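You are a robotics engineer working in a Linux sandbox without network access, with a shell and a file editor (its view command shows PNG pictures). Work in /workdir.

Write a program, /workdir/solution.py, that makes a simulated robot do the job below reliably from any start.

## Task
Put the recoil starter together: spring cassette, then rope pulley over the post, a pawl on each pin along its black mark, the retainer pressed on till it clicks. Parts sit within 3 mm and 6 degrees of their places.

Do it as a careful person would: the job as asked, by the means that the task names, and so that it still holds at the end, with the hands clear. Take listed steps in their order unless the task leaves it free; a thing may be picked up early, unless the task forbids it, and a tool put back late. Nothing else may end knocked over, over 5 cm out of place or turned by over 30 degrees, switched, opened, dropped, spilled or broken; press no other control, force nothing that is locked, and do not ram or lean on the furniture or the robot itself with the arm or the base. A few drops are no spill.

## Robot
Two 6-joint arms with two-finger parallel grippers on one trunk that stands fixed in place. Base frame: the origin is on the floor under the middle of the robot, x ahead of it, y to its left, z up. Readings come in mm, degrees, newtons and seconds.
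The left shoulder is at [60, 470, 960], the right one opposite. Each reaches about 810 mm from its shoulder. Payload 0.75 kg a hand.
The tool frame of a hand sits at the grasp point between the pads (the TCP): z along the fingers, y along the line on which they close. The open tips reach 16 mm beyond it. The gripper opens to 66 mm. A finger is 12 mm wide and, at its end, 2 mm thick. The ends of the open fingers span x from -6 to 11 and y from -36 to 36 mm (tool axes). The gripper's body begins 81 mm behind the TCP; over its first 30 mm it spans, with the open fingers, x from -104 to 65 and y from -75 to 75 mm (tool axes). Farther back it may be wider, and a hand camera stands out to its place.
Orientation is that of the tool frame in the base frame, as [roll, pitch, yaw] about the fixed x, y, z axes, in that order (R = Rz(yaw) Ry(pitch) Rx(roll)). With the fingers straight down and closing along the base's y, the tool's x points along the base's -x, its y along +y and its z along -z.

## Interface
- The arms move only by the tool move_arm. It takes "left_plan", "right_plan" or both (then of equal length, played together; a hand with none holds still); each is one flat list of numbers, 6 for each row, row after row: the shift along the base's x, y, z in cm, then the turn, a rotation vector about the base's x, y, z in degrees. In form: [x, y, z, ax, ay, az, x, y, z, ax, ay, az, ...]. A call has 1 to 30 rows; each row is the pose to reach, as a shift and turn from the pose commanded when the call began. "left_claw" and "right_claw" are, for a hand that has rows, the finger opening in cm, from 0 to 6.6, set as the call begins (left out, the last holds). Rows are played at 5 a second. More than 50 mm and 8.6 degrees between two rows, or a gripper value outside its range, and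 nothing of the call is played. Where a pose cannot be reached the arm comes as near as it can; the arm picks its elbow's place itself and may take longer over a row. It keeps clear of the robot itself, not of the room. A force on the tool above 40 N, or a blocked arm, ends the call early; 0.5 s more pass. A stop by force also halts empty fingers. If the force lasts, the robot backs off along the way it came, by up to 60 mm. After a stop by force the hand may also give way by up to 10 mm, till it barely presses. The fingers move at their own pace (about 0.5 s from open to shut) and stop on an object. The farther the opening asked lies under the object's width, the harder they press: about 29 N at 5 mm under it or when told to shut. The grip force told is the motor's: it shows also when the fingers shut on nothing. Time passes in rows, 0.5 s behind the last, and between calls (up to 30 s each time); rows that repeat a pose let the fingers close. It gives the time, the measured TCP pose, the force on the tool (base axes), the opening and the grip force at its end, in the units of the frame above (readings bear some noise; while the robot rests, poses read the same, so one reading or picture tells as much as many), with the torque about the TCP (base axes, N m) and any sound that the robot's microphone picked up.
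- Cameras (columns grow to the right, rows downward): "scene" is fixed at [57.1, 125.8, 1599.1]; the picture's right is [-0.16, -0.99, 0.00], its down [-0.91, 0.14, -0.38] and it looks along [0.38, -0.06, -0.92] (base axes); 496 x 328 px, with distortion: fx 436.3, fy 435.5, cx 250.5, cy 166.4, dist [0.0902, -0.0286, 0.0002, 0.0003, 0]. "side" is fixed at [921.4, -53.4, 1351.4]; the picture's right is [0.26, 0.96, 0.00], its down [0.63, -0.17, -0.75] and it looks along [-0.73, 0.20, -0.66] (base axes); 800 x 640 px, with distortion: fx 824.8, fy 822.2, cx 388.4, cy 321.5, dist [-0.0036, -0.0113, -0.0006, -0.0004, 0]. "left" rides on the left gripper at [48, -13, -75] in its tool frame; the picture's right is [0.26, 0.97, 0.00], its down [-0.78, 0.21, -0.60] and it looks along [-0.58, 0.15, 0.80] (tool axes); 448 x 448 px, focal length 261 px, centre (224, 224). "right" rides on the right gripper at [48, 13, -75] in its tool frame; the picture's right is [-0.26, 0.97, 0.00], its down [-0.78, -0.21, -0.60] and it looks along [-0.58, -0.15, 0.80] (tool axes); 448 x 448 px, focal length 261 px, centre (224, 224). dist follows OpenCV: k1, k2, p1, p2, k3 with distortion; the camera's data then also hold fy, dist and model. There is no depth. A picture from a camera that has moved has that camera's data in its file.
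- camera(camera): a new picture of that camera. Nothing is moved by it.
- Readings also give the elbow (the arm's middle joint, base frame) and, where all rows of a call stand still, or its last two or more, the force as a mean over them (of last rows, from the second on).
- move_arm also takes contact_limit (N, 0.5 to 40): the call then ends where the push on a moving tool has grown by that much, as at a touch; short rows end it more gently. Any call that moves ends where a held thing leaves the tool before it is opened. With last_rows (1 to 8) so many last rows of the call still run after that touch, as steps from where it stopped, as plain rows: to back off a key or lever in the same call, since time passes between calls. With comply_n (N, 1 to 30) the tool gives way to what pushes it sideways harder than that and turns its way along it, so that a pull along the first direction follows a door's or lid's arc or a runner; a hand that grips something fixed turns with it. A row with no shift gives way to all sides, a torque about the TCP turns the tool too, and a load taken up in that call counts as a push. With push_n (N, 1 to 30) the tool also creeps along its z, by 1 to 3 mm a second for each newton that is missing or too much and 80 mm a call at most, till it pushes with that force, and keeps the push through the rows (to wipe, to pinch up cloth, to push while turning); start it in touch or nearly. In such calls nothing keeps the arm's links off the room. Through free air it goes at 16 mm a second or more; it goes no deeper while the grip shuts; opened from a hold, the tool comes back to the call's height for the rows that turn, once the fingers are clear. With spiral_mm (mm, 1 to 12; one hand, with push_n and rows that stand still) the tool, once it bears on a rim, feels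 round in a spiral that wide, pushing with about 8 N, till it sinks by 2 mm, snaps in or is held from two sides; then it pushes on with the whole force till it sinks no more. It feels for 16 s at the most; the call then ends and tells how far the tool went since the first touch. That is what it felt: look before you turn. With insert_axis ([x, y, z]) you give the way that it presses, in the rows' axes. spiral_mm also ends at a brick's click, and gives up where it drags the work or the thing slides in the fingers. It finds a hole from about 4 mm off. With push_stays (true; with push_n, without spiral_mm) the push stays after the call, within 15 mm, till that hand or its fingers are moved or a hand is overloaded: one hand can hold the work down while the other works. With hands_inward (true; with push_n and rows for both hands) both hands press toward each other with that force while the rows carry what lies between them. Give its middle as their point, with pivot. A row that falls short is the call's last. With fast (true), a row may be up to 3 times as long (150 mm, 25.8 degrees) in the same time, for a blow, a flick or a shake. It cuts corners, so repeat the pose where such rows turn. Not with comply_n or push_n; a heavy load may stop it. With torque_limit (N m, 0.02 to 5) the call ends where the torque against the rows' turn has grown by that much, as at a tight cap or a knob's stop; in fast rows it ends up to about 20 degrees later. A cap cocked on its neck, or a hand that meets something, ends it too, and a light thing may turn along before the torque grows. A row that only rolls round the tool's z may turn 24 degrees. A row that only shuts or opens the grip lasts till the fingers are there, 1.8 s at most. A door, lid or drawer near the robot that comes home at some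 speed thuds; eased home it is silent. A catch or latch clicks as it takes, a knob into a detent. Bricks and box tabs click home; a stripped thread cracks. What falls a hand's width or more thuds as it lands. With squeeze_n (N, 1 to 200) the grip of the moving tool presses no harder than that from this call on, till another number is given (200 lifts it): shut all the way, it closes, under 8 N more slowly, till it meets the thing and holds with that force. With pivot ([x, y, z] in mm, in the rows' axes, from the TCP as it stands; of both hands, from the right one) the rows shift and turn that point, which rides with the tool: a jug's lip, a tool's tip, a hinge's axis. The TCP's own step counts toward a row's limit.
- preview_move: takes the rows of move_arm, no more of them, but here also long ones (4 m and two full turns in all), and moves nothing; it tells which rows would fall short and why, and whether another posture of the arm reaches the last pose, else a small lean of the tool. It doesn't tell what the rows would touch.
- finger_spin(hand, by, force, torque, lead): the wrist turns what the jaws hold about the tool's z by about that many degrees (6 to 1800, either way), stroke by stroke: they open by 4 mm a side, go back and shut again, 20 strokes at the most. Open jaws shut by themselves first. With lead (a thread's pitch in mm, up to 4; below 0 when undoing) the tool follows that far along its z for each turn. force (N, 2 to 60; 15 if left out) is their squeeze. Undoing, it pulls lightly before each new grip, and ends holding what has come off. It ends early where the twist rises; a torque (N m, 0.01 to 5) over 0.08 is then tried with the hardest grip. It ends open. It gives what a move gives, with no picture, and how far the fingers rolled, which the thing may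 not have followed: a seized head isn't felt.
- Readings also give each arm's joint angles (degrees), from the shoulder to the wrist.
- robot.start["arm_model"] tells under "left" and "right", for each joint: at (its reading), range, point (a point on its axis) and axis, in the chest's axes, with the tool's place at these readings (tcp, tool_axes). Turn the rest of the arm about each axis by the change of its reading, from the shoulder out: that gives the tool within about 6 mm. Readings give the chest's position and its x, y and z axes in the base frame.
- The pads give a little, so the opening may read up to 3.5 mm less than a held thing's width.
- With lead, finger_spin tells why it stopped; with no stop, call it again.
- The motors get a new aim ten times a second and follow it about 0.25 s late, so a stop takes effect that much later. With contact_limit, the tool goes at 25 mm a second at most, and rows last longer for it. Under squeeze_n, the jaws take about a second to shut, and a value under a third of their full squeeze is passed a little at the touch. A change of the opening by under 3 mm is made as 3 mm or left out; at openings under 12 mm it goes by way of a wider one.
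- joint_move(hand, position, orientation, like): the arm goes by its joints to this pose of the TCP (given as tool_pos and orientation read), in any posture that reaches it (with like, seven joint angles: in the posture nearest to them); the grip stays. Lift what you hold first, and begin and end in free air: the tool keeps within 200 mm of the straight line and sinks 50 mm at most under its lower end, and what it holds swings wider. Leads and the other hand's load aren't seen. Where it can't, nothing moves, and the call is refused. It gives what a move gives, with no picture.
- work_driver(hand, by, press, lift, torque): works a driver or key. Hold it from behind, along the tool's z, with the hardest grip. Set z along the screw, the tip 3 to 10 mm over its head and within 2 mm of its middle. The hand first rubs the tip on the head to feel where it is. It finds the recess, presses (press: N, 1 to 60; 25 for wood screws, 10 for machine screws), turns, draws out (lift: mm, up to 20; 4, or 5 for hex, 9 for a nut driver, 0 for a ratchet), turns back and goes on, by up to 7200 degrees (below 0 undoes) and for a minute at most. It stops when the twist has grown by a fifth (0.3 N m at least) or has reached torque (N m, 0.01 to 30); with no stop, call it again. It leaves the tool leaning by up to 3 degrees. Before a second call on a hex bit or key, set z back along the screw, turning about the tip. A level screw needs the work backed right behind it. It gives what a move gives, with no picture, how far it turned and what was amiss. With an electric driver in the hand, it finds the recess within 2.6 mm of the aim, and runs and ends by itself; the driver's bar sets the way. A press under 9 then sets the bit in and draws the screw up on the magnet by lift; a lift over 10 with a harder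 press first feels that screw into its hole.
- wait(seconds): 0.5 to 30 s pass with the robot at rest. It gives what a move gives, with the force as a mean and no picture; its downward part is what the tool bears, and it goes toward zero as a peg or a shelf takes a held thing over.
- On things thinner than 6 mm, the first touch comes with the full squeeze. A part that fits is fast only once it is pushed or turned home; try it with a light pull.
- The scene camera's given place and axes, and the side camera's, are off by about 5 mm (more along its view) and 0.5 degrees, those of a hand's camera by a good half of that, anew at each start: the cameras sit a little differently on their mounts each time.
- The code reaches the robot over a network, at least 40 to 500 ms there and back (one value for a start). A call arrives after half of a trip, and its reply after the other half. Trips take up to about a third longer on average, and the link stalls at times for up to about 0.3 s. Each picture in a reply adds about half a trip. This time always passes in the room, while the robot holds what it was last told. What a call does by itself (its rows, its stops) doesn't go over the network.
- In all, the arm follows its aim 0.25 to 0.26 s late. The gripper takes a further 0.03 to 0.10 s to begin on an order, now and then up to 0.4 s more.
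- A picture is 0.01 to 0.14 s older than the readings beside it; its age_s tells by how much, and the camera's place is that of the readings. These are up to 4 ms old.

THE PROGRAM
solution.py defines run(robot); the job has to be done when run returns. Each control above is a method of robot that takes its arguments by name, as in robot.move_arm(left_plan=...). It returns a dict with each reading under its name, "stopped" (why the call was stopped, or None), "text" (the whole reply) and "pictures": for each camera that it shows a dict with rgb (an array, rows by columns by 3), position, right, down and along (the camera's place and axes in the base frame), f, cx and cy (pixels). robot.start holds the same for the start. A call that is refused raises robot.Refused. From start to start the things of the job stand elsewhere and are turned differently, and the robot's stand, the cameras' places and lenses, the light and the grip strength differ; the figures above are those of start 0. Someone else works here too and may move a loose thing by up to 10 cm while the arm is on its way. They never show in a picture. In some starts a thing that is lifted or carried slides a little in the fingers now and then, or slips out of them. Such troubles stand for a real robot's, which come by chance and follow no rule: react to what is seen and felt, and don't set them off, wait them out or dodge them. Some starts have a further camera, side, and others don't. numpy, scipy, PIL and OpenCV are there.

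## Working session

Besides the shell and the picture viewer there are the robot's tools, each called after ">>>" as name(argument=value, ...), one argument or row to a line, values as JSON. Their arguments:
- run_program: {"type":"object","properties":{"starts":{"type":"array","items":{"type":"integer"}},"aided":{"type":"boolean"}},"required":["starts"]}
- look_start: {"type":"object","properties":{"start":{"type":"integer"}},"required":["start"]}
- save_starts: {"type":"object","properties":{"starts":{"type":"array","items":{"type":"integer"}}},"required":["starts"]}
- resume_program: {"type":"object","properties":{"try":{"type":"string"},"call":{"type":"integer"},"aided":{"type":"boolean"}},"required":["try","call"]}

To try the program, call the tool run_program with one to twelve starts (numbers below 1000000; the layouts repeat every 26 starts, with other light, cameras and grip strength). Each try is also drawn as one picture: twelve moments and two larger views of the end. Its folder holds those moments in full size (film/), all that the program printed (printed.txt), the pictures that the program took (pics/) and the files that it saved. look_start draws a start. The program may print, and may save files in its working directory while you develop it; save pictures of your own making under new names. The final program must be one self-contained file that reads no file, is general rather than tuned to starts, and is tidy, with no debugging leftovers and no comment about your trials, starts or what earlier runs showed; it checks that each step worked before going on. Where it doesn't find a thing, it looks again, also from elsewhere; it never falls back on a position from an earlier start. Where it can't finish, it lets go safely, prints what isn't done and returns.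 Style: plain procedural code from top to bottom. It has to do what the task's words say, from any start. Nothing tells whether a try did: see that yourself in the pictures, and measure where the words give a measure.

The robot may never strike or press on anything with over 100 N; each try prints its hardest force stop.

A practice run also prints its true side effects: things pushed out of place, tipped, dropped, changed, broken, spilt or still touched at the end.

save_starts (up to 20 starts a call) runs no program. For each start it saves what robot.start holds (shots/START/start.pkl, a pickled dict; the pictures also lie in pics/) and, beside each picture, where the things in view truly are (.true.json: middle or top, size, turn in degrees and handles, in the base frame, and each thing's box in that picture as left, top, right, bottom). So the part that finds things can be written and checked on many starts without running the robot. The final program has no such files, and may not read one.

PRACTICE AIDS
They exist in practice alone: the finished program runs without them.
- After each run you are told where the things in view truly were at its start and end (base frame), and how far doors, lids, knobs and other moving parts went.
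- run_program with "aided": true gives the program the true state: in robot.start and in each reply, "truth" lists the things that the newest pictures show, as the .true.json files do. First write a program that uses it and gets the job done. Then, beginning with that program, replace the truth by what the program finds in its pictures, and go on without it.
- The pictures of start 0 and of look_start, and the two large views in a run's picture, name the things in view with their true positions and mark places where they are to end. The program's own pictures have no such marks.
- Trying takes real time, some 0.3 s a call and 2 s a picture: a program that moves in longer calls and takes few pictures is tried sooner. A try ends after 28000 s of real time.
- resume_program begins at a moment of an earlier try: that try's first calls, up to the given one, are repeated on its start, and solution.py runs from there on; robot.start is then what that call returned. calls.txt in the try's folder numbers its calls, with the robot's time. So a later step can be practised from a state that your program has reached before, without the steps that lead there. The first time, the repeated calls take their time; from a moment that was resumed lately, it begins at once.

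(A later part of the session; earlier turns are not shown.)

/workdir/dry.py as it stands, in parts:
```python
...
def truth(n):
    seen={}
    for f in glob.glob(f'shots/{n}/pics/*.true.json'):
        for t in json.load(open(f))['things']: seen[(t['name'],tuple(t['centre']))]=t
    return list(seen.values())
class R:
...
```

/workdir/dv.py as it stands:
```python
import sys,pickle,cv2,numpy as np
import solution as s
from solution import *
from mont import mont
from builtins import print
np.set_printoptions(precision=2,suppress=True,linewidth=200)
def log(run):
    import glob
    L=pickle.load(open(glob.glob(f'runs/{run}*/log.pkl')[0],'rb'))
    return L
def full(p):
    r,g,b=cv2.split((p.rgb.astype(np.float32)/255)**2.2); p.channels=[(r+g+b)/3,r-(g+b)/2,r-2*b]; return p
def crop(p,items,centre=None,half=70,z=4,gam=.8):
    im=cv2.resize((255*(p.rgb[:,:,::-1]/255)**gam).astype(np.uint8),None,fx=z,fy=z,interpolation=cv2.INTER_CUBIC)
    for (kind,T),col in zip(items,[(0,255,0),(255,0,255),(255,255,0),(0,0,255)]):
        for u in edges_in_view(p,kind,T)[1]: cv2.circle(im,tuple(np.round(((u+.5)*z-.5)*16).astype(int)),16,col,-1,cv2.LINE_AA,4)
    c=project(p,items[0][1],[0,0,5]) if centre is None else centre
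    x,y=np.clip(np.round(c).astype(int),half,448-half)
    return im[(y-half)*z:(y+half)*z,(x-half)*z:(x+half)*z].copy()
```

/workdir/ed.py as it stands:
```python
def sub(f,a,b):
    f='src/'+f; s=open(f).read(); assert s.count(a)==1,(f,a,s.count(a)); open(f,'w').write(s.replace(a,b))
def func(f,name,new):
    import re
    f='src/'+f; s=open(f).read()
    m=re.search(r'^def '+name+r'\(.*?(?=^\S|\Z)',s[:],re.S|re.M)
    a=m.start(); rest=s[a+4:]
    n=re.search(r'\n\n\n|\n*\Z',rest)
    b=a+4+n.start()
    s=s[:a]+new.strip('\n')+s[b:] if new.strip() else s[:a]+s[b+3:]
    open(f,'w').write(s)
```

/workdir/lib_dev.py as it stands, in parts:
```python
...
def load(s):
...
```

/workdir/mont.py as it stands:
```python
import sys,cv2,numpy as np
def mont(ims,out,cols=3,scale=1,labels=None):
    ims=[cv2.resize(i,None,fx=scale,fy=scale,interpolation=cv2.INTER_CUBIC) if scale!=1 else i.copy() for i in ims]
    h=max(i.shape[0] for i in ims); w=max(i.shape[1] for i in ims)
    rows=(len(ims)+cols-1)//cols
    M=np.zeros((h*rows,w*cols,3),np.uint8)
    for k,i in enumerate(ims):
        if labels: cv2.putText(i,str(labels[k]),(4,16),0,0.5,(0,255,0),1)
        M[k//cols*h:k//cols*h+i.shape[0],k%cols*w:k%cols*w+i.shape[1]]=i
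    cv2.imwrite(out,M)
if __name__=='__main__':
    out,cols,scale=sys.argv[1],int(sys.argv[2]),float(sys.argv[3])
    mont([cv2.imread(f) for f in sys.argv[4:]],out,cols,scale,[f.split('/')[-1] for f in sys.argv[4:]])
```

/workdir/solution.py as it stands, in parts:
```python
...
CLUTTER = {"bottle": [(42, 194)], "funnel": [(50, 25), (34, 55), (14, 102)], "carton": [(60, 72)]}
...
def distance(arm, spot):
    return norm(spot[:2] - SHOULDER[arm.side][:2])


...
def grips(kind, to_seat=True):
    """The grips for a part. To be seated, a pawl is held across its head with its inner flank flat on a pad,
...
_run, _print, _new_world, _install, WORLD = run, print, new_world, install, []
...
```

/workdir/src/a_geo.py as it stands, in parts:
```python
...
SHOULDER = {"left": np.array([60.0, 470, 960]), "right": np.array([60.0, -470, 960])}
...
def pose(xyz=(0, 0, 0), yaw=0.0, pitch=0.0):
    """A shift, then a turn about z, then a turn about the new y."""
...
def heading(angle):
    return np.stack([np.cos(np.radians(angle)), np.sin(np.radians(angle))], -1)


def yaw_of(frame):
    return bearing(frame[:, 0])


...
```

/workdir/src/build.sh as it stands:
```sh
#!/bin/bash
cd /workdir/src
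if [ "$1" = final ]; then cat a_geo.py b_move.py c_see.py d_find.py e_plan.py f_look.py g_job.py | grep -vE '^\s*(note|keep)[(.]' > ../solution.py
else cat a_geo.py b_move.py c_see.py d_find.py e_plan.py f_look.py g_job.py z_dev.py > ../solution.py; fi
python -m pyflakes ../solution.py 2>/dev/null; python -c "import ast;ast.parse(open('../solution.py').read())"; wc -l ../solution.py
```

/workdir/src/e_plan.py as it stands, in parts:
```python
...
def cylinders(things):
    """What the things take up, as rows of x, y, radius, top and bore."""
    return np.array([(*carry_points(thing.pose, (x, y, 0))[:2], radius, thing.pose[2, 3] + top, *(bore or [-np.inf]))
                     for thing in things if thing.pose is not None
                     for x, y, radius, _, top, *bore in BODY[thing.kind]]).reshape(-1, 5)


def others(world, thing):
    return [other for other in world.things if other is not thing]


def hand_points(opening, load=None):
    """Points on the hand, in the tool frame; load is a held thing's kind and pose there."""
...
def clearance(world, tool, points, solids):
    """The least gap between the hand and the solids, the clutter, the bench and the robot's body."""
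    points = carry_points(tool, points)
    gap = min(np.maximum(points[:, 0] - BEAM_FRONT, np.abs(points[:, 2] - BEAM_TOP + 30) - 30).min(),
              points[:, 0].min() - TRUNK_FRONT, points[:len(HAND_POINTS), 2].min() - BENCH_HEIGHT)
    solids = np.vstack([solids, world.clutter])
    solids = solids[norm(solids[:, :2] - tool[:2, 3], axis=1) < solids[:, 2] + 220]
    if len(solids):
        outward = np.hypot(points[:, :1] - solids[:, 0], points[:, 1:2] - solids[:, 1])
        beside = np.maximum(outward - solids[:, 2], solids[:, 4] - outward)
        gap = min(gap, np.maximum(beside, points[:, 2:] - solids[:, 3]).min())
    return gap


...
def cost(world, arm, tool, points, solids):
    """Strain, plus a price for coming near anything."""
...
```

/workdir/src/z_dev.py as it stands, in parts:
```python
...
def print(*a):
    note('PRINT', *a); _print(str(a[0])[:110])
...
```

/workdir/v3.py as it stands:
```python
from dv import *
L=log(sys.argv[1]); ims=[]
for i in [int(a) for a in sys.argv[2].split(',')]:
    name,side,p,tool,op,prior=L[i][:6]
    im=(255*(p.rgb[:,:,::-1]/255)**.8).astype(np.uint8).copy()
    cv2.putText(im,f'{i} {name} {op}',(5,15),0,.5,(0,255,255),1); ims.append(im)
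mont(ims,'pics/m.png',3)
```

```bash
cd /workdir && cat > _t.py <<'EOF'
from dv import *
import glob,pickle,json
from dry import truth
np.set_printoptions(precision=0,suppress=True,linewidth=200)
names={'cassette':'spring cassette','pulley':'rope pulley','pawl':'starter pawl','retainer':'retainer'}
runs=sorted(sum([glob.glob(f'runs/{k}_*') for k in ('038','044','045','048','049','050','053','054')],[]))
for r in runs:
    n=int(r.split('start')[1])%26; T=truth(n); L=pickle.load(open(r+'/log.pkl','rb'))
    h=[t for t in T if t['name']=='starter housing'][0]; h0=np.array(h['centre'][:2])-10.5*heading(h['yaw']+90)
    off=None; seen=set(); lasth=None
    for name,side,p,tool,op,prior,w in L:
        w=pickle.loads(w)
        if off is None and name.startswith('see'): off=w.housing.pose[:2,3]-h0; off=off if norm(off)<35 else 0*off; lasth=h0
        if off is None: continue
        hp=w.housing.pose[:2,3]-off
        def reach(p): return min(norm(p-SHOULDER[s][:2]) for s in SHOULDER)
        if norm(hp-lasth)>35: print(r[5:],'housing',lasth,'->',hp,round(norm(hp-lasth)),'reach',round(reach(lasth)),round(reach(hp)))
        lasth=hp
        if name.startswith('held'):
            arm=[a for a in w.arms if a.side==side][0]; th=arm.grasp.thing; k=[i for i,t in enumerate(w.things) if t is th][0]
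            if k in seen: continue
            seen.add(k); c=th.home[:2,3]-off
            if th.kind=='pawl': c=c+7.7*heading(yaw_of(th.home))
            s0=min([np.array(t['centre'][:2]) for t in T if t['name']==names[th.kind]],key=lambda x:norm(x-c))
            if norm(s0-c)>25: print(r[5:],th.kind,s0,'->',c,round(norm(s0-c)),'reach',round(reach(s0)),round(reach(c)))
print(len(runs))
print(sorted(round(min(norm(np.array(t['centre'][:2])-SHOULDER[s][:2]) for s in SHOULDER)) for n in range(26) for t in truth(n) if t['name'] in names.values())[-30:])
EOF
python _t.py
```

```text
038_start104 pulley [334. -50.] -> [406. -86.] 81 reach 501 517
038_start105 retainer [ 427. -149.] -> [ 432. -214.] 65 reach 488 452
038_start107 cassette [462.  54.] -> [470. 147.] 93 reach 578 522
038_start108 pulley [367.  78.] -> [405. 114.] 53 reach 498 496
038_start109 housing [519. 109.] -> [488. 184.] 81 reach 584 515
038_start112 pawl [ 367. -131.] -> [ 411. -190.] 73 reach 457 449
045_start147 housing [491.  10.] -> [417.  -6.] 75 reach 630 586
045_start151 pawl [556.  19.] -> [590.  23.] 34 reach 670 693
045_start154 pawl [ 429. -110.] -> [467. -78.] 49 reach 516 565
048_start155 cassette [ 453. -153.] -> [ 509. -228.] 94 reach 505 510
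048_start156 pawl [357. 202.] -> [385. 114.] 92 reach 400 482
048_start161 housing [519. 109.] -> [556. 172.] 74 reach 584 579
048_start162 retainer [574. -63.] -> [558.  17.] 82 reach 656 673
050_start130 pulley [334. -50.] -> [421. -81.] 92 reach 501 530
050_start132 pulley [569. 209.] -> [541. 263.] 61 reach 572 524
050_start134 housing [429. -97.] -> [514. -54.] 95 reach 524 616
050_start138 pawl [ 367. -131.] -> [ 410. -180.] 66 reach 457 454
050_start139 retainer [336. 358.] -> [361. 405.] 54 reach 298 308
053_start141 housing [339.  23.] -> [252.  59.] 94 reach 527 454
054_start168 cassette [435. 223.] -> [486. 172.] 72 reach 449 520
054_start170 pulley [309. 160.] -> [375. 139.] 69 reach 398 457
054_start172 pawl [346. 245.] -> [269. 247.] 77 reach 364 305
054_start173 housing [491.  10.] -> [430. -12.] 66 reach 630 588
054_start174 retainer [365.  16.] -> [388. -75.] 94 reach 547 514
63
[597, 603, 612, 616, 621, 623, 624, 630, 632, 632, 640, 642, 643, 643, 647, 647, 649, 656, 660, 667, 669, 670, 671, 675, 676, 676, 680, 681, 684, 694]
```

```bash
cd /workdir && cat > _e.py <<'EOF'
from ed import *
sub('e_plan.py','''    """The least gap between the hand and the solids, the clutter, the bench and the robot's body."""''','''    """The least gap between the hand and the solids, the clutter, the bench and the robot's body.
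    The clutter is known only roughly, so it is given less room when the job gets stuck."""''')
sub('e_plan.py','''    solids = np.vstack([solids, world.clutter])
''','''    solids = np.vstack([solids, world.clutter - (0, 0, 3 * world.failures, 0, 0)])
''')
EOF
python _e.py && src/build.sh && cat > _t.py <<'EOF'
from dv import *
import glob,pickle,json
from dry import truth,R
import solution as s
np.set_printoptions(precision=0,suppress=True,linewidth=200)
rng=np.random.default_rng(1)
def make(n):
    robot=R(); robot.start=pickle.load(open(f'shots/{n}/start.pkl','rb'))
    world=s._new_world(robot); T=truth(n); pawls=[t for t in world.things if t.kind=='pawl']; clut=[]
    for t in T:
        c=np.array(t['centre'][:2]); y=t.get('yaw',0); nm=t['name']
        if nm=='starter housing': world.housing.pose=pose((*(c-10.5*heading(y+90)),702),y)
        if nm=='spring cassette': world.things[1].pose=pose((*c,702))
        if nm=='rope pulley': world.pulley.pose=pose((*c,702),y+90-12+0)
        if nm=='retainer': world.things[5].pose=pose((*c,702))
        if nm=='starter pawl': pawls.pop().pose=pose((*(c-7.7*heading(y+90)),702),y+90)
        for k,key in (('fuel bottle','bottle'),('funnel','funnel'),('hose clips carton','carton')):
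            if nm==k:
                c=c+rng.normal(0,7,2); clut+=[(*c,r,702+top,-np.inf) for r,top in CLUTTER[key]]
    world.clutter=np.array(clut).reshape(-1,5)
    for a in world.arms:
        a.offsets=rng.normal(0,1,6)*[0,.2,.2,3,2.5,2]; a.base=pose(rng.normal(0,1,3)*[5,6,1.5]); a.calibrated=True
    return world
for n in range(26):
    res={}
    for k in range(8):
        w=make(n)
        for i,th in enumerate(w.things[1:]):
            if min(distance(a,th.pose[:2,3]) for a in w.arms)>590:
                for f in range(7):
                    w.failures=f
                    p=min(cost(w,a,th.pose@g.pose,hand_points(g.opening),cylinders(others(w,th)))+g.risk for a in w.arms for g in grips(th.kind,False))
                    if p<np.inf: break
                res.setdefault((th.kind,i,round(min(distance(a,th.pose[:2,3]) for a in w.arms))),[]).append(f'{p:.0f}'+(f'/{f}' if f else ''))
            th.pose=None
    for k,v in res.items():
        if any('/' in x or float(x)>9 for x in v): print(n,k,*v)
EOF
time python _t.py
```

```text
1915 ../solution.py
2 ('pawl', 3, 678) 15 15 15 15 14 15 15 15
5 ('pawl', 3, 664) 10 8 8 7 8 8 8 8
9 ('pawl', 2, 672) 15 6 6 8 6 6 6 7
15 ('pawl', 2, 626) 13 14 13 13 13 14 6 12
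19 ('cassette', 0, 675) 17 9 7 9 10 11 8 9
21 ('pawl', 2, 643) 14 9 12 9 14 9 11 14
21 ('pawl', 3, 670) 13 13 13 9 7 10 6 13
22 ('pawl', 2, 679) 9 10 8 23 23 26 21 26
real	0m35.888s
user	0m35.317s
sys	0m0.686s
```

>>> run_program(
  starts=[201],
)

```text
start 201: the program ran to its end; ended at 501 s after 314 calls; force stops 0; side effects: none; picture: runs/055_start201/film.png
truly, at the start (base frame, mm): starter housing middle [435.0, 108.0, 729.0], turned -59.0 degrees; spring cassette middle [591.0, 54.0, 707.0], turned -47.0 degrees; rope pulley middle [270.0, 317.0, 718.0], turned -132.0 degrees; starter pawl middle [378.0, -15.0, 706.0], turned 22.0 degrees; starter pawl middle [419.0, -76.0, 706.0], turned -125.0 degrees; retainer middle [579.0, -29.0, 709.0], turned -44.0 degrees; fuel bottle cap middle [459.0, 389.0, 886.0], turned -45.0 degrees; fuel bottle middle [459.0, 389.0, 797.0], turned -45.0 degrees; funnel middle [573.0, 304.0, 752.0], turned -45.0 degrees; hose clips carton middle [650.0, 149.0, 737.0], turned -31.0 degrees; parts scale tare button middle [628.0, 495.0, 721.0], slid to -0.0 (shut 0.0, open 2.0)
truly, at the end (base frame, mm): starter housing middle [436.0, 110.0, 729.0], turned -59.0 degrees; spring cassette middle [428.0, 105.0, 711.0], turned -6.0 degrees; rope pulley middle [427.0, 104.0, 732.0], turned -127.0 degrees; starter pawl middle [431.0, 121.0, 743.0], turned 64.0 degrees; starter pawl middle [423.0, 87.0, 743.0], turned -116.0 degrees; retainer middle [427.0, 105.0, 756.0], turned -12.0 degrees; fuel bottle cap middle [459.0, 389.0, 886.0], turned -45.0 degrees; fuel bottle middle [459.0, 389.0, 797.0], turned -45.0 degrees; index card middle [459.0, 672.0, 703.0], turned -39.0 degrees
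truly, parts that move: parts scale tare button slides from 0 (shut) to 2 (open) mm: -0 at the start, -0 to -0 on the way, -0 at the end
Trouble: the right arm was stopped: stopped in row 11 (right hand): the held thing left the tool; the commande
The starter is assembled.
```

>>> run_program(
  starts=[179,180,181,182,183,184,185,186,187,188,189,190],
)

```text
start 179: the program ran to its end; ended at 480 s after 286 calls; force stops 0; side effects: none; picture: runs/056_start179/film.png
truly, at the start (base frame, mm): starter housing middle [455.0, 45.0, 729.0], turned -45.0 degrees; spring cassette middle [421.0, 215.0, 707.0], turned -107.0 degrees; rope pulley middle [260.0, 97.0, 718.0], turned 33.0 degrees; starter pawl middle [489.0, 169.0, 706.0], turned -86.0 degrees; starter pawl middle [547.0, -11.0, 706.0], turned -22.0 degrees; retainer middle [414.0, -125.0, 709.0], turned 94.0 degrees; fuel bottle cap middle [460.0, 318.0, 886.0], turned -45.0 degrees; fuel bottle middle [460.0, 318.0, 797.0], turned -45.0 degrees; funnel middle [573.0, 233.0, 752.0], turned -45.0 degrees; parts scale tare button middle [629.0, 424.0, 721.0], slid to -0.0 (shut 0.0, open 2.0); hose clips carton middle [651.0, 78.0, 737.0], turned -31.0 degrees
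truly, at the end (base frame, mm): starter housing middle [451.0, 50.0, 729.0], turned -47.0 degrees; spring cassette middle [444.0, 42.0, 711.0], turned 33.0 degrees; rope pulley middle [444.0, 42.0, 732.0], turned 108.0 degrees; starter pawl middle [455.0, 29.0, 743.0], turned -60.0 degrees; starter pawl middle [432.0, 54.0, 743.0], turned 118.0 degrees; retainer middle [443.0, 42.0, 756.0], turned -65.0 degrees; fuel bottle cap middle [460.0, 318.0, 886.0], turned -45.0 degrees; index card middle [460.0, 601.0, 703.0], turned -39.0 degrees; fuel bottle middle [460.0, 318.0, 797.0], turned -45.0 degrees; ink pad middle [382.0, 763.0, 710.0], turned -45.0 degrees
truly, parts that move: parts scale tare button slides from 0 (shut) to 2 (open) mm: -0 at the start, -0 to -0 on the way, -0 at the end
The starter is assembled.

start 180: the program ran to its end; ended at 757 s after 415 calls; force stops 0; side effects: none; picture: runs/056_start180/film.png
truly, at the start (base frame, mm): starter housing middle [457.0, 80.0, 729.0], turned -36.0 degrees; spring cassette middle [428.0, 257.0, 707.0], turned 64.0 degrees; rope pulley middle [327.0, 192.0, 718.0], turned -88.0 degrees; starter pawl middle [396.0, -64.0, 706.0], turned -171.0 degrees; starter pawl middle [429.0, -110.0, 706.0], turned 79.0 degrees; retainer middle [582.0, -28.0, 709.0], turned -61.0 degrees; fuel bottle cap middle [495.0, 354.0, 886.0], turned -45.0 degrees; fuel bottle middle [495.0, 354.0, 797.0], turned -45.0 degrees; funnel middle [608.0, 269.0, 752.0], turned -45.0 degrees; hose clips carton middle [686.0, 113.0, 737.0], turned -31.0 degrees; parts scale tare button middle [664.0, 459.0, 721.0], slid to -0.0 (shut 0.0, open 2.0)
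truly, at the end (base frame, mm): starter housing middle [455.0, 79.0, 729.0], turned -36.0 degrees; spring cassette middle [449.0, 70.0, 711.0], turned 103.0 degrees; rope pulley middle [448.0, 71.0, 732.0], turned -138.0 degrees; starter pawl middle [442.0, 55.0, 743.0], turned -124.0 degrees; starter pawl middle [455.0, 87.0, 743.0], turned 51.0 degrees; retainer middle [448.0, 70.0, 756.0], turned -50.0 degrees; fuel bottle cap middle [495.0, 354.0, 886.0], turned -45.0 degrees; fuel bottle middle [495.0, 354.0, 797.0], turned -45.0 degrees
truly, parts that move: parts scale tare button slides from 0 (shut) to 2 (open) mm: -0 at the start, -0 to -0 on the way, -0 at the end
The starter is assembled.

start 181: the program ran to its end; ended at 513 s after 303 calls; force stops 0; side effects: none; picture: runs/056_start181/film.png
truly, at the start (base frame, mm): starter housing middle [406.0, -3.0, 729.0], turned -47.0 degrees; spring cassette middle [453.0, -153.0, 707.0], turned -144.0 degrees; rope pulley middle [281.0, 128.0, 718.0], turned -76.0 degrees; starter pawl middle [594.0, -111.0, 706.0], turned -1.0 degrees; starter pawl middle [257.0, 29.0, 706.0], turned 87.0 degrees; retainer middle [572.0, -54.0, 709.0], turned -58.0 degrees; fuel bottle cap middle [495.0, 283.0, 886.0], turned -45.0 degrees; fuel bottle middle [495.0, 283.0, 797.0], turned -45.0 degrees; funnel middle [608.0, 198.0, 752.0], turned -45.0 degrees; parts scale tare button middle [664.0, 388.0, 721.0], slid to -0.0 (shut 0.0, open 2.0); hose clips carton middle [686.0, 42.0, 737.0], turned -31.0 degrees
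truly, at the end (base frame, mm): starter housing middle [405.0, -6.0, 729.0], turned -46.0 degrees; spring cassette middle [398.0, -12.0, 711.0], turned -130.0 degrees; rope pulley middle [398.0, -12.0, 732.0], turned -89.0 degrees; starter pawl middle [390.0, 3.0, 743.0], turned 104.0 degrees; starter pawl middle [405.0, -27.0, 743.0], turned -78.0 degrees; retainer middle [398.0, -13.0, 756.0], turned -48.0 degrees; fuel bottle cap middle [495.0, 283.0, 886.0], turned -45.0 degrees; index card middle [495.0, 566.0, 703.0], turned -39.0 degrees; ink pad middle [417.0, 728.0, 710.0], turned -45.0 degrees; fuel bottle middle [495.0, 283.0, 797.0], turned -45.0 degrees; rubber stamp middle [290.0, 799.0, 741.0], turned -35.0 degrees
truly, parts that move: parts scale tare button slides from 0 (shut) to 2 (open) mm: -0 at the start, -0 to -0 on the way, -0 at the end
Trouble: the pulley is not where it was.
The starter is assembled.

start 182: the program ran to its end; ended at 656 s after 349 calls; force stops 0; side effects: none; picture: runs/056_start182/film.png
truly, at the start (base frame, mm): starter housing middle [396.0, 106.0, 729.0], turned -44.0 degrees; spring cassette middle [209.0, 95.0, 707.0], turned 83.0 degrees; rope pulley middle [334.0, -50.0, 718.0], turned -137.0 degrees; starter pawl middle [357.0, 202.0, 706.0], turned 88.0 degrees; starter pawl middle [516.0, 18.0, 706.0], turned -47.0 degrees; retainer middle [391.0, 256.0, 709.0], turned 139.0 degrees; fuel bottle cap middle [389.0, 389.0, 886.0], turned -45.0 degrees; fuel bottle middle [389.0, 389.0, 797.0], turned -45.0 degrees; funnel middle [502.0, 304.0, 752.0], turned -45.0 degrees; hose clips carton middle [580.0, 148.0, 737.0], turned -31.0 degrees
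truly, at the end (base frame, mm): starter housing middle [394.0, 106.0, 729.0], turned -44.0 degrees; spring cassette middle [387.0, 98.0, 711.0], turned 9.0 degrees; rope pulley middle [387.0, 99.0, 732.0], turned -132.0 degrees; starter pawl middle [382.0, 83.0, 743.0], turned -120.0 degrees; starter pawl middle [392.0, 116.0, 743.0], turned 60.0 degrees; retainer middle [387.0, 98.0, 756.0], turned 141.0 degrees; fuel bottle cap middle [389.0, 389.0, 886.0], turned -45.0 degrees; fuel bottle middle [389.0, 389.0, 797.0], turned -45.0 degrees; parts scale tare button middle [558.0, 494.0, 721.0], slid to -0.0 (shut 0.0, open 2.0); parts scale middle [580.0, 594.0, 711.0], turned -45.0 degrees
truly, parts that move: parts scale tare button slides from 0 (shut) to 2 (open) mm: -0 at the start, -0 to -0 on the way, -0 at the end
The starter is assembled.

start 183: the program ran to its end; ended at 572 s after 301 calls; force stops 0; side effects: none; picture: runs/056_start183/film.png
truly, at the start (base frame, mm): starter housing middle [491.0, -20.0, 729.0], turned -82.0 degrees; spring cassette middle [531.0, 141.0, 707.0], turned 132.0 degrees; rope pulley middle [427.0, 139.0, 718.0], turned 180.0 degrees; starter pawl middle [506.0, -179.0, 706.0], turned 163.0 degrees; starter pawl middle [326.0, -109.0, 706.0], turned -139.0 degrees; retainer middle [427.0, -149.0, 709.0], turned 8.0 degrees; fuel bottle cap middle [700.0, 150.0, 886.0], turned -90.0 degrees; fuel bottle middle [700.0, 150.0, 797.0], turned -90.0 degrees; hose clips carton middle [665.0, -155.0, 737.0], turned -76.0 degrees; funnel middle [720.0, 10.0, 752.0], turned -90.0 degrees
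truly, at the end (base frame, mm): starter housing middle [489.0, -18.0, 729.0], turned -82.0 degrees; spring cassette middle [479.0, -20.0, 711.0], turned 110.0 degrees; rope pulley middle [479.0, -19.0, 732.0], turned -20.0 degrees; starter pawl middle [462.0, -21.0, 743.0], turned 170.0 degrees; starter pawl middle [497.0, -18.0, 743.0], turned -10.0 degrees; retainer middle [479.0, -19.0, 756.0], turned 0.0 degrees
truly, parts that move: parts scale tare button slides from 0 (shut) to 2 (open) mm: -0 at the start, -0 to -0 on the way, -0 at the end
Trouble: the pawl is not where it was.
The starter is assembled.

start 184: the program ran to its end; ended at 633 s after 382 calls; force stops 0; side effects: none; picture: runs/056_start184/film.png
truly, at the start (base frame, mm): starter housing middle [426.0, 84.0, 729.0], turned 118.0 degrees; spring cassette middle [486.0, 290.0, 707.0], turned 56.0 degrees; rope pulley middle [569.0, 209.0, 718.0], turned 179.0 degrees; starter pawl middle [584.0, 36.0, 706.0], turned 159.0 degrees; starter pawl middle [506.0, -35.0, 706.0], turned -57.0 degrees; retainer middle [520.0, -108.0, 709.0], turned 59.0 degrees; fuel bottle cap middle [530.0, 389.0, 886.0], turned -45.0 degrees; fuel bottle middle [530.0, 389.0, 797.0], turned -45.0 degrees; funnel middle [643.0, 304.0, 752.0], turned -45.0 degrees; hose clips carton middle [721.0, 148.0, 737.0], turned -31.0 degrees
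truly, at the end (base frame, mm): starter housing middle [426.0, 84.0, 729.0], turned 117.0 degrees; spring cassette middle [435.0, 88.0, 711.0], turned 98.0 degrees; rope pulley middle [435.0, 88.0, 732.0], turned -126.0 degrees; starter pawl middle [432.0, 71.0, 743.0], turned -114.0 degrees; starter pawl middle [438.0, 105.0, 743.0], turned 66.0 degrees; retainer middle [435.0, 89.0, 756.0], turned 98.0 degrees; fuel bottle cap middle [530.0, 389.0, 886.0], turned -45.0 degrees; fuel bottle middle [530.0, 389.0, 797.0], turned -45.0 degrees; index card middle [530.0, 672.0, 703.0], turned -39.0 degrees
truly, parts that move: parts scale tare button slides from 0 (shut) to 2 (open) mm: -0 at the start, -0 to -0 on the way, -0 at the end
The starter is assembled.

start 185: the program ran to its end; ended at 769 s after 458 calls; force stops 4, the hardest at 42 N; side effects: none; picture: runs/056_start185/film.png
truly, at the start (base frame, mm): starter housing middle [398.0, -92.0, 729.0], turned -175.0 degrees; spring cassette middle [462.0, 54.0, 707.0], turned -126.0 degrees; rope pulley middle [258.0, 35.0, 718.0], turned -117.0 degrees; starter pawl middle [407.0, 137.0, 706.0], turned 22.0 degrees; starter pawl middle [377.0, 78.0, 706.0], turned -24.0 degrees; retainer middle [434.0, -233.0, 709.0], turned 90.0 degrees; fuel bottle cap middle [600.0, 150.0, 886.0], turned -90.0 degrees; fuel bottle middle [600.0, 150.0, 797.0], turned -90.0 degrees; hose clips carton middle [565.0, -155.0, 737.0], turned -76.0 degrees; funnel middle [620.0, 10.0, 752.0], turned -90.0 degrees
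truly, at the end (base frame, mm): starter housing middle [318.0, -124.0, 729.0], turned -178.0 degrees; spring cassette middle [317.0, -114.0, 711.0], turned -152.0 degrees; rope pulley middle [318.0, -113.0, 732.0], turned -45.0 degrees; starter pawl middle [302.0, -108.0, 743.0], turned 146.0 degrees; starter pawl middle [334.0, -119.0, 743.0], turned -33.0 degrees; retainer middle [317.0, -114.0, 756.0], turned 128.0 degrees
truly, parts that move: parts scale tare button slides from 0 (shut) to 2 (open) mm: -0 at the start, -0 to -0 on the way, -0 at the end
Trouble: the left arm was stopped: stopped in row 1 (left hand): the force on the tool passed its limit at 40 
Trouble: the left arm was stopped: stopped in row 1 (left hand): the force on the tool passed its limit at 40 
Trouble: the left arm was stopped: stopped in row 1 (left hand): the force on the tool passed its limit at 42 
Trouble: the left arm was stopped: stopped in row 9 (left hand): the held thing left the tool; the commanded p
Trouble: the left arm was stopped: stopped in row 1 (left hand): the force on the tool passed its limit at 40 
The starter is assembled.

start 186: the program ran to its end; ended at 675 s after 363 calls; force stops 0; side effects: none; picture: runs/056_start186/film.png
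truly, at the start (base frame, mm): starter housing middle [439.0, -97.0, 729.0], turned -91.0 degrees; spring cassette middle [532.0, 53.0, 707.0], turned 2.0 degrees; rope pulley middle [367.0, 78.0, 718.0], turned -40.0 degrees; starter pawl middle [320.0, -189.0, 706.0], turned 157.0 degrees; starter pawl middle [300.0, -88.0, 706.0], turned 152.0 degrees; retainer middle [391.0, -244.0, 709.0], turned 112.0 degrees; fuel bottle cap middle [650.0, 100.0, 886.0], turned -90.0 degrees; fuel bottle middle [650.0, 100.0, 797.0], turned -90.0 degrees; hose clips carton middle [615.0, -205.0, 737.0], turned -76.0 degrees; funnel middle [670.0, -40.0, 752.0], turned -90.0 degrees
truly, at the end (base frame, mm): starter housing middle [513.0, -94.0, 729.0], turned -92.0 degrees; spring cassette middle [503.0, -93.0, 711.0], turned -54.0 degrees; rope pulley middle [503.0, -94.0, 732.0], turned -42.0 degrees; starter pawl middle [520.0, -99.0, 743.0], turned -32.0 degrees; starter pawl middle [487.0, -89.0, 743.0], turned 149.0 degrees; retainer middle [503.0, -93.0, 756.0], turned 122.0 degrees; spark plugs carton middle [615.0, 675.0, 729.0], turned -99.0 degrees
truly, parts that move: parts scale tare button slides from 0 (shut) to 2 (open) mm: -0 at the start, -0 to -0 on the way, -0 at the end
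Trouble: the right arm was stopped: stopped in row 7 (right hand): the held thing left the tool; the commanded
The starter is assembled.

start 187: the program ran to its end; ended at 634 s after 341 calls; force stops 0; side effects: none; picture: runs/056_start187/film.png
truly, at the start (base frame, mm): starter housing middle [526.0, 116.0, 729.0], turned -45.0 degrees; spring cassette middle [420.0, 298.0, 707.0], turned 142.0 degrees; rope pulley middle [344.0, 173.0, 718.0], turned 14.0 degrees; starter pawl middle [558.0, -26.0, 706.0], turned -112.0 degrees; starter pawl middle [555.0, -90.0, 706.0], turned 68.0 degrees; retainer middle [410.0, 56.0, 709.0], turned 114.0 degrees; fuel bottle cap middle [530.0, 389.0, 886.0], turned -45.0 degrees; fuel bottle middle [530.0, 389.0, 797.0], turned -45.0 degrees; funnel middle [643.0, 304.0, 752.0], turned -45.0 degrees; hose clips carton middle [721.0, 148.0, 737.0], turned -31.0 degrees
truly, at the end (base frame, mm): starter housing middle [527.0, 114.0, 729.0], turned -43.0 degrees; spring cassette middle [521.0, 106.0, 711.0], turned 99.0 degrees; rope pulley middle [520.0, 106.0, 732.0], turned 77.0 degrees; starter pawl middle [516.0, 122.0, 743.0], turned 88.0 degrees; starter pawl middle [524.0, 89.0, 743.0], turned -92.0 degrees; retainer middle [520.0, 107.0, 756.0], turned 113.0 degrees; fuel bottle cap middle [530.0, 389.0, 886.0], turned -45.0 degrees; fuel bottle middle [530.0, 389.0, 797.0], turned -45.0 degrees; index card middle [530.0, 672.0, 703.0], turned -39.0 degrees; ink pad middle [452.0, 834.0, 710.0], turned -45.0 degrees
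truly, parts that move: parts scale tare button slides from 0 (shut) to 2 (open) mm: -0 at the start, -0 to -0 on the way, -0 at the end
The starter is assembled.

start 188: the program ran to its end; ended at 701 s after 422 calls; force stops 0; side effects: none; picture: runs/056_start188/film.png
truly, at the start (base frame, mm): starter housing middle [443.0, -69.0, 729.0], turned -101.0 degrees; spring cassette middle [474.0, 106.0, 707.0], turned 168.0 degrees; rope pulley middle [372.0, 96.0, 718.0], turned -157.0 degrees; starter pawl middle [571.0, 73.0, 706.0], turned 45.0 degrees; starter pawl middle [444.0, -179.0, 706.0], turned 160.0 degrees; retainer middle [574.0, -63.0, 709.0], turned 73.0 degrees; fuel bottle cap middle [650.0, 100.0, 886.0], turned -90.0 degrees; hose clips carton middle [615.0, -205.0, 737.0], turned -76.0 degrees; fuel bottle middle [650.0, 100.0, 797.0], turned -90.0 degrees
truly, at the end (base frame, mm): starter housing middle [392.0, -94.0, 729.0], turned -103.0 degrees; spring cassette middle [381.0, -92.0, 711.0], turned 123.0 degrees; rope pulley middle [382.0, -92.0, 732.0], turned -177.0 degrees; starter pawl middle [397.0, -83.0, 743.0], turned 13.0 degrees; starter pawl middle [367.0, -100.0, 743.0], turned -163.0 degrees; retainer middle [381.0, -92.0, 756.0], turned 149.0 degrees
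truly, parts that move: parts scale tare button slides from 0 (shut) to 2 (open) mm: -0 at the start, -0 to -0 on the way, -0 at the end
Trouble: the pawl is not to be seen at its place.
Trouble: the right hand does not get to its goal.
The starter is assembled.

start 189: the program ran to its end; ended at 1472 s after 749 calls; force stops 0; side effects: none; picture: runs/056_start189/film.png
truly, at the start (base frame, mm): starter housing middle [505.0, -8.0, 729.0], turned 44.0 degrees; spring cassette middle [614.0, -144.0, 707.0], turned 24.0 degrees; rope pulley middle [330.0, 49.0, 718.0], turned -58.0 degrees; starter pawl middle [499.0, -222.0, 706.0], turned -110.0 degrees; starter pawl middle [511.0, 136.0, 706.0], turned 112.0 degrees; retainer middle [445.0, -142.0, 709.0], turned -61.0 degrees; fuel bottle cap middle [530.0, 247.0, 886.0], turned -45.0 degrees; fuel bottle middle [530.0, 247.0, 797.0], turned -45.0 degrees; funnel middle [643.0, 163.0, 752.0], turned -45.0 degrees
truly, at the end (base frame, mm): starter housing middle [507.0, -7.0, 729.0], turned 44.0 degrees; rope pulley middle [515.0, -14.0, 732.0], turned -70.0 degrees; starter pawl middle [502.0, 0.0, 743.0], turned 106.0 degrees; starter pawl middle [528.0, -25.0, 743.0], turned -55.0 degrees; retainer middle [506.0, -23.0, 758.0], turned -110.0 degrees; index card middle [530.0, 530.0, 703.0], turned -39.0 degrees; fuel bottle cap middle [530.0, 247.0, 886.0], turned -45.0 degrees
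truly, parts that move: parts scale tare button slides from 0 (shut) to 2 (open) mm: -0 at the start, -0 to -0 on the way, -0 at the end
Trouble: the right arm was stopped: stopped in row 10 (right hand): the held thing left the tool; the commande
Trouble: the right arm was stopped: stopped in row 11 (right hand): the held thing left the tool; the commande
Trouble: the retainer is not to be found.
Trouble: the retainer is not to be found.
Trouble: the retainer is not to be found.
Trouble: the retainer is not to be found.
Not done: retainer

start 190: the program ran to its end; ended at 485 s after 318 calls; force stops 0; side effects: none; picture: runs/056_start190/film.png
truly, at the start (base frame, mm): starter housing middle [420.0, 80.0, 729.0], turned -45.0 degrees; spring cassette middle [319.0, 222.0, 707.0], turned 138.0 degrees; rope pulley middle [256.0, 108.0, 718.0], turned 166.0 degrees; starter pawl middle [367.0, -131.0, 706.0], turned -119.0 degrees; starter pawl middle [483.0, -16.0, 706.0], turned 69.0 degrees; retainer middle [308.0, 14.0, 709.0], turned -86.0 degrees; fuel bottle cap middle [424.0, 354.0, 886.0], turned -45.0 degrees; fuel bottle middle [424.0, 354.0, 797.0], turned -45.0 degrees; funnel middle [537.0, 269.0, 752.0], turned -45.0 degrees; hose clips carton middle [615.0, 113.0, 737.0], turned -31.0 degrees
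truly, at the end (base frame, mm): starter housing middle [420.0, 81.0, 729.0], turned -45.0 degrees; spring cassette middle [413.0, 73.0, 711.0], turned 137.0 degrees; rope pulley middle [413.0, 73.0, 732.0], turned -134.0 degrees; starter pawl middle [407.0, 57.0, 743.0], turned -124.0 degrees; starter pawl middle [418.0, 89.0, 743.0], turned 58.0 degrees; retainer middle [413.0, 74.0, 756.0], turned -103.0 degrees; fuel bottle cap middle [424.0, 354.0, 886.0], turned -45.0 degrees; fuel bottle middle [424.0, 354.0, 797.0], turned -45.0 degrees; index card middle [424.0, 636.0, 703.0], turned -39.0 degrees; ink pad middle [346.0, 799.0, 710.0], turned -45.0 degrees; parts scale tare button middle [593.0, 459.0, 721.0], slid to -0.0 (shut 0.0, open 2.0); parts scale middle [615.0, 559.0, 711.0], turned -45.0 degrees
truly, parts that move: parts scale tare button slides from 0 (shut) to 2 (open) mm: -0 at the start, -0 to -0 on the way, -0 at the end
Trouble: the left arm was stopped: stopped in row 12 (left hand): the held thing left the tool; the commanded 
Trouble: the pawl is not to be seen at its place.
The starter is assembled.
```

```bash
cd /workdir && grep -n "INSTALL\|PRINT" runs/056_start189/notes.txt | cut -c1-120; awk '/INSTALL retainer/{f=1} f' runs/056_start189/notes.txt | grep -vE '^    (z|way) |^  (pulley|by pawl|lined|push)|^ (clutter|survey)|^(mount|view)' | tr -s ' ' | cut -c1-130 | grep -v '^$' | sed -n 30,130p
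```

```text
1:INSTALL cassette call 0
89:INSTALL pulley call 65
138:INSTALL pawl call 109
246:INSTALL pawl call 200
303:INSTALL retainer call 238
521:PRINT Trouble: the right arm was stopped: stopped in row 10 (right hand): the held thing left the tool; the commande
522:INSTALL retainer call 366
560:PRINT Trouble: the right arm was stopped: stopped in row 11 (right hand): the held thing left the tool; the commande
561:INSTALL retainer call 387
735:PRINT Trouble: the retainer is not to be found.
736:INSTALL retainer call 491
887:PRINT Trouble: the retainer is not to be found.
888:INSTALL retainer call 577
1034:PRINT Trouble: the retainer is not to be found.
1035:INSTALL retainer call 663
1167:PRINT Trouble: the retainer is not to be found.
1168:PRINT Not done: retainer
PINCH 4.44 right 13.46 yaw 180.0 [43.8 61.44 50.07 -0.11 41.48 5.5 ]
 [54 pinch_pawl t=417.4]
 housing q 0.85 [-0.08 0.24 -0.03 0.04 0. 0.03]
 pawl on pin 0.94 [ 0.26 0.02 -0.38 0.2 -0.11 -0.42]
 pawl on pin 0.96 [-0.32 -0.16 -0.39 -0.46 0.28 0.04]
 [55 pinch_pawl t=425.6]
 housing q 0.85 [-0.04 0.08 0.14 -0.02 -0.05 -0.06]
 pawl on pin 0.94 [ 0.23 -0.07 -0.26 0.08 -0.11 0.18]
 pawl on pin 0.99 [-0.25 -0.12 -0.26 -0.45 0.25 0.09]
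 [56 pinch_pawl t=432.3]
 housing q 0.76 [ 0.12 -0.01 0.05 0.08 0.04 0.03]
 pawl on pin 0.87 [ 0.09 0.02 -0.17 0.04 0.03 -0.16]
 pawl on pin 0.99 [-0.26 -0.19 -0.29 -0.52 0.19 -0.03]
 pinch at [ 0.24 -0.68 0.75 0.21 -0.09 -0.16]
 pinched 5.6
 [57 inspect_pawl t=447.2]
 housing q 0.88 [-0.47 -0.23 -0.09 0.03 0.01 -0.05]
 pawl on pin 0.88 [ 1.03 -1.56 -0.45 -0.26 -0.03 7.3 ]
 pawl on pin 0.87 [ 0.25 0.67 0.19 -0.21 0.06 0.14]
 MARKS 2 [ 2.1 -3.55]
PINCH 1.74 right 13.35 yaw -0.0 [47.06 55.95 59.83 -0.65 42.24 7.71]
 [58 pinch_pawl t=450.7]
 housing q 0.85 [ 0.52 0.39 -0.26 0.13 0.06 -0.03]
 pawl on pin 0.8 [-0.03 0.16 0.01 0.15 -0.17 0.12]
 pawl on pin 0.82 [-0.43 -0.07 -0.34 -0.4 -0.01 0.35]
 [59 pinch_pawl t=458.5]
 housing q 0.84 [-0.13 -0.13 0.39 0.11 0. 0.01]
 pawl on pin 0.65 [ 0.2 -0.21 -0.14 -0.11 0.02 -6.61]
 pawl on pin 0.79 [-0.69 0.07 -0.55 -0.14 0.29 -0.44]
 [60 pinch_pawl t=461.4]
 housing q 0.85 [-0.27 0.12 -0.1 0.08 -0.01 0.01]
 pawl on pin 0.0 [ 0. 0. 0. 0. 0. 18.]
 pawl on pin 0.83 [-0.53 0.01 -0.49 -0.25 0.09 0.17]
 pinch at [-1.05 -0.26 0.59 -0.06 -0.48 0.03]
 pinched 5.0
 [61 inspect_pawl t=474.0]
 housing q 0.89 [ 0.1 -0.1 -0.13 0.09 -0.07 0.02]
 pawl on pin 0.88 [-0.59 0.39 -0.31 -0.01 0.09 2.72]
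 pawl on pin 0.91 [-1.53 0.6 -0.05 0.25 0.09 3.68]
 MARKS 2 [2.39 4.64]
PINCH 1.48 right 14.08 yaw -0.0 [47.76 56.54 58.65 -3.07 43.13 14.23]
 [62 pinch_pawl t=477.3]
 housing q 0.85 [-0.12 0.14 -0.08 0.07 -0. 0.05]
 pawl on pin 0.78 [-0.01 -0.07 -0.03 0.09 -0.05 0.31]
 pawl on pin 0.96 [-0.47 0.12 -0.43 0.23 0.07 0.04]
 [63 pinch_pawl t=484.2]
 housing q 0.87 [ 0.22 -0.02 0.24 0.08 -0.04 -0.06]
 pawl on pin 0.0 [ 0. 0. 0. 0. 0. 30.]
 pawl on pin 0.97 [-0.17 0.05 -0.19 0.33 0.07 0.06]
 [64 pinch_pawl t=487.8]
 housing q 0.84 [ 0.09 0.14 -0.01 0.13 -0.11 0.1 ]
 pawl on pin 0.0 [ 0. 0. 0. 0. 0. 24.]
 pawl on pin 0.94 [-0.48 0.15 -0.32 0.14 0.01 -0.23]
 pinch at [-1.78 0.23 -0.9 -0.4 -0.37 -0.05]
 pinched 5.0
 [65 inspect_pawl t=500.6]
 housing q 0.88 [-0.23 0.05 -0.35 0.04 0.03 -0.1 ]
 pawl on pin 0.88 [-1.28 0.49 -0.19 -0.1 0.19 -5.23]
 pawl on pin 0.95 [-1.66 0.77 -0.16 0.3 0.05 -3.48]
 MARKS 2 [2.72 6.85]
PINCH 0.99 right 15.53 yaw -0.0 [48.62 57.43 56.88 -6.02 44.67 22.49]
 [66 pinch_pawl t=503.9]
 housing q 0.86 [ 0.32 0.14 0.27 0.03 -0.05 -0.07]
 pawl on pin 0.81 [-0.01 -0.02 0.12 0.15 -0.15 0.3 ]
 pawl on pin 0.97 [-0.32 0.16 -0.28 0.23 0.11 0.16]
 [67 pinch_pawl t=512.9]
 housing q 0.87 [ 0.25 0.09 0.17 0.08 -0.04 0.06]
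 pawl on pin 0.7 [ 0.11 -0.08 -0.14 -0.06 0.04 -2.15]
 pawl on pin 0.97 [-0.25 0.05 -0.21 0.1 -0.02 -0.07]
 [68 pinch_pawl t=516.7]
 housing q 0.83 [-0.08 0.07 0.07 0.11 -0.17 0.01]
 pawl on pin 0.0 [ 0. 0. 0. 0. 0. -24.]
 pawl on pin 0.95 [-0.47 0.13 -0.5 0.18 -0.11 -0.26]
 pinch at [ 1.01 -0.42 1.25 0.14 0.1 0.05]
 pinched 5.3
 [69 inspect_pawl t=530.7]
 housing q 0.86 [ 0.02 0.16 -0.52 0.12 -0.03 0.02]
 pawl on pin 0.88 [ 0.09 0.08 -0.44 -0.08 -0.03 1.26]
 pawl on pin 0.84 [ 0.17 -0.65 0.05 0.16 0.01 -4.07]
 MARKS 2 [2.05 2.21]
 [70 over_retainer t=537.0]
 over 0.66 [-0.08 0.27 0.85 -0.05 0.15 -0. ] 0.73
 [71 over_retainer t=540.1]
 over 0.86 [-0.3 0.2 -0.26 -0.15 -0.14 -0. ] 0.47
 grip at [-1.55 -1.01 -0.4 -0.49 0.73 -0.17]
 shut 20.1 [-1.55 -1.01 -0.4 -0.49 0.73 -0.17]
 shut 20.1 [-1.55 -1.01 -0.5 -0.49 0.73 -0.17]
 width 20.1
 [72 held_retainer t=550.9]
 held 0.77 [ 0.2 -0.12 -0.03 -0.14 -0.3 -0. ]
 loose 0.77 [ 0.22 -0.12 -0.02 -0.12 -0.44 -0.01]
 HEARD 364 554.1 ['stopped in row 10 (right hand): the held thing left the tool; the commanded pose is now the measured one']
PRINT Trouble: the right arm was stopped: stopped in row 10 (right hand): the held thing left the tool; the commanded pose is now 
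INSTALL retainer call 366
 [73 see_retainer t=560.8]
 housing q 0.9 [ 0.05 0.08 -0.12 0.08 -0.14 -0. ]
 pawl on pin 0.85 [ 0.03 -0.06 0. -0.04 0.02 0.1 ]
 pawl on pin 0.82 [ 0.05 0.13 0.04 0.16 -0.06 -0.49]
 sight retainer [446. -72.] 1.41 0.74 [446.45 -70.52 701.8 ] 0.0
PLAN retainer 4.92 right tilt 20 w 20.5 seat [0. 0.] [ 43.99 48.58 83. 12.78 27.53 -23.32]
 [74 inspect_pawl t=563.9]
```

```bash
cd /workdir && sed -n 536,660p runs/056_start189/notes.txt | grep -vE '^    (z|way) |^  (pulley|by pawl|lined|push)|^ (clutter)|^(mount|view)' | tr -s ' ' | cut -c1-130 | grep -v '^$' | head -70; python v3.py 056_start189 78,79,80,81,82,83
```

```text
 housing q 0.89 [ 0.18 -0.1 0.18 0.07 -0.12 -0.04]
 pawl on pin 0.91 [-0.07 0.01 -0. -0.06 0.06 -0.04]
 pawl on pin 0.78 [ 0.2 0.03 0.16 0.07 -0.02 -0.19]
 MARKS 2 [2.09 1.5 ]
 [75 over_retainer t=568.2]
 over 0.75 [ 0.74 1.4 -1.48 -0.47 0.33 -0. ] -1.68
 [76 over_retainer t=571.1]
 over 0.76 [-0.12 0.35 0.97 -0.46 0.31 0. ] -0.71
 grip at [-1.4 -0.6 0.16 0.15 0.22 -0.25]
 shut 21.1 [-0.41 -0.02 0.04 0.31 -0.1 -0.32]
 shut 21.1 [-0.41 -0.02 -0.06 0.31 -0.1 -0.32]
 width 21.1
 [77 held_retainer t=581.2]
 held 0.63 [-0.61 -0.21 0.94 0.09 -0.11 0. ]
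 loose 0.71 [-1.45 0.02 1.5 0.31 2.34 -0. ]
 HEARD 385 584.7 ['stopped in row 11 (right hand): the held thing left the tool; the commanded pose is now the measured one']
PRINT Trouble: the right arm was stopped: stopped in row 11 (right hand): the held thing left the tool; the commanded pose is now 
INSTALL retainer call 387
 [78 see_retainer t=592.0]
 housing q 0.76 [-0.03 0.33 0.24 0.14 -0.01 0.04]
 pawl on pin 0.47 [ -5.5 -0.38 0.02 -0.02 -0.05 -18.95]
 pawl on pin 0.8 [ 0.22 0.32 0.19 0.13 0. -18.85]
 sight retainer [584. -12.] 0.49 0.45 [592.04 -11.84 701.74] 0.0
 sight retainer [506.98 -21.06] 0 0.37 [514.46 -7.66 701.99] -0.0
 [79 see_retainer t=595.3]
 housing q 0.81 [ 0.22 -0.23 -0.19 0.01 -0.07 -0. ]
 pawl on pin 0.51 [ 2.01 -1.87 -0.11 0.01 -0.02 -2.64]
 pawl on pin 0.64 [ 0.16 -0.16 0.03 -0.02 -0.13 0.61]
 sight retainer [566. 16.] 0.42 0.41 [571.21 21.26 701.73] -0.0
 sight retainer [506.98 -21.06] 0 0.35 [517.46 -9.1 701.84] -0.0
 [80 see_retainer t=598.3]
 housing q 0.85 [ 0.05 0.41 -0.15 0.2 -0.08 0. ]
 pawl on pin 0.55 [-0.28 -0.47 -0.03 0.12 -0.03 -1.46]
 pawl on pin 0.58 [ 0.37 -6.04 0.27 0.03 0.06 -12.9 ]
 sight retainer [536. 42.] 0.46 0.37 [538.76 47.89 702.03] -0.0
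 sight retainer [506.98 -21.06] 0 0.37 [517.82 -9.36 702.02] -0.0
 survey retainer [(np.float32(0.123472475), array([754., 42.]))]
 [81 see_retainer t=618.6]
 sight retainer [754. 42.] 0 0.43 [764.88 34.42 702.06] -0.0
 [82 see_retainer t=620.2]
 sight retainer [754. 42.] 0 0.42 [751.64 26.17 702.11] -0.0
 [83 see_retainer t=621.4]
 sight retainer [754. 42.] 0 0.4 [750.7 34.83 702.07] -0.0
 [84 see_retainer t=640.1]
 housing q 0.76 [ 0.12 0.02 0.24 0.12 0.05 -0.11]
 pawl on pin 0.36 [-3.56 -4.82 0.09 0. 0. 7.74]
 pawl on pin 0.77 [ 0.23 0.13 0.33 0.22 -0.08 0.02]
 sight retainer [578. -16.] 0.47 0.38 [562.27 -28.02 701.87] 0.0
 sight retainer [512.71 -18.31] 0 0.38 [510.07 -9.04 701.74] -0.0
 [85 see_retainer t=643.4]
 housing q 0.85 [-0.18 -0.13 0.11 0.08 -0.08 0.02]
 pawl on pin 0.5 [-1.49 -1.92 0.3 0.03 -0.04 -4.26]
 pawl on pin 0.65 [ 0.21 -0.23 0.2 0.04 -0.08 0.71]
 sight retainer [560. 16.] 0.42 0.45 [565.85 24.93 702.05] -0.0
 sight retainer [512.71 -18.31] 0 0.36 [514.61 -8.03 701.76] 0.0
 [86 see_retainer t=646.7]
 housing q 0.89 [ 0.29 0.14 -0.21 0.05 -0.11 0.02]
 pawl on pin 0.48 [ 0.47 -0.68 0.1 -0.05 0.08 1.85]
 pawl on pin 0.5 [ 0.41 -4.46 -0.09 0.02 0.02 13.87]
 sight retainer [532. 40.] 0.47 0.38 [534.92 47.6 701.96] 0.0
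 sight retainer [512.71 -18.31] 0 0.37 [520.14 -10.81 702.13] 0.0
 survey retainer [(np.float32(0.651235), array([554., -86.]))]
 [87 see_retainer t=718.6]
 sight retainer [516. 6.] 0.48 0.39 [509.17 -6.43 702.08] 0.0
 sight retainer [554. -86.] 0 0.32 [553.84 -78.21 702.08] 0.0
 [88 see_retainer t=721.6]
```

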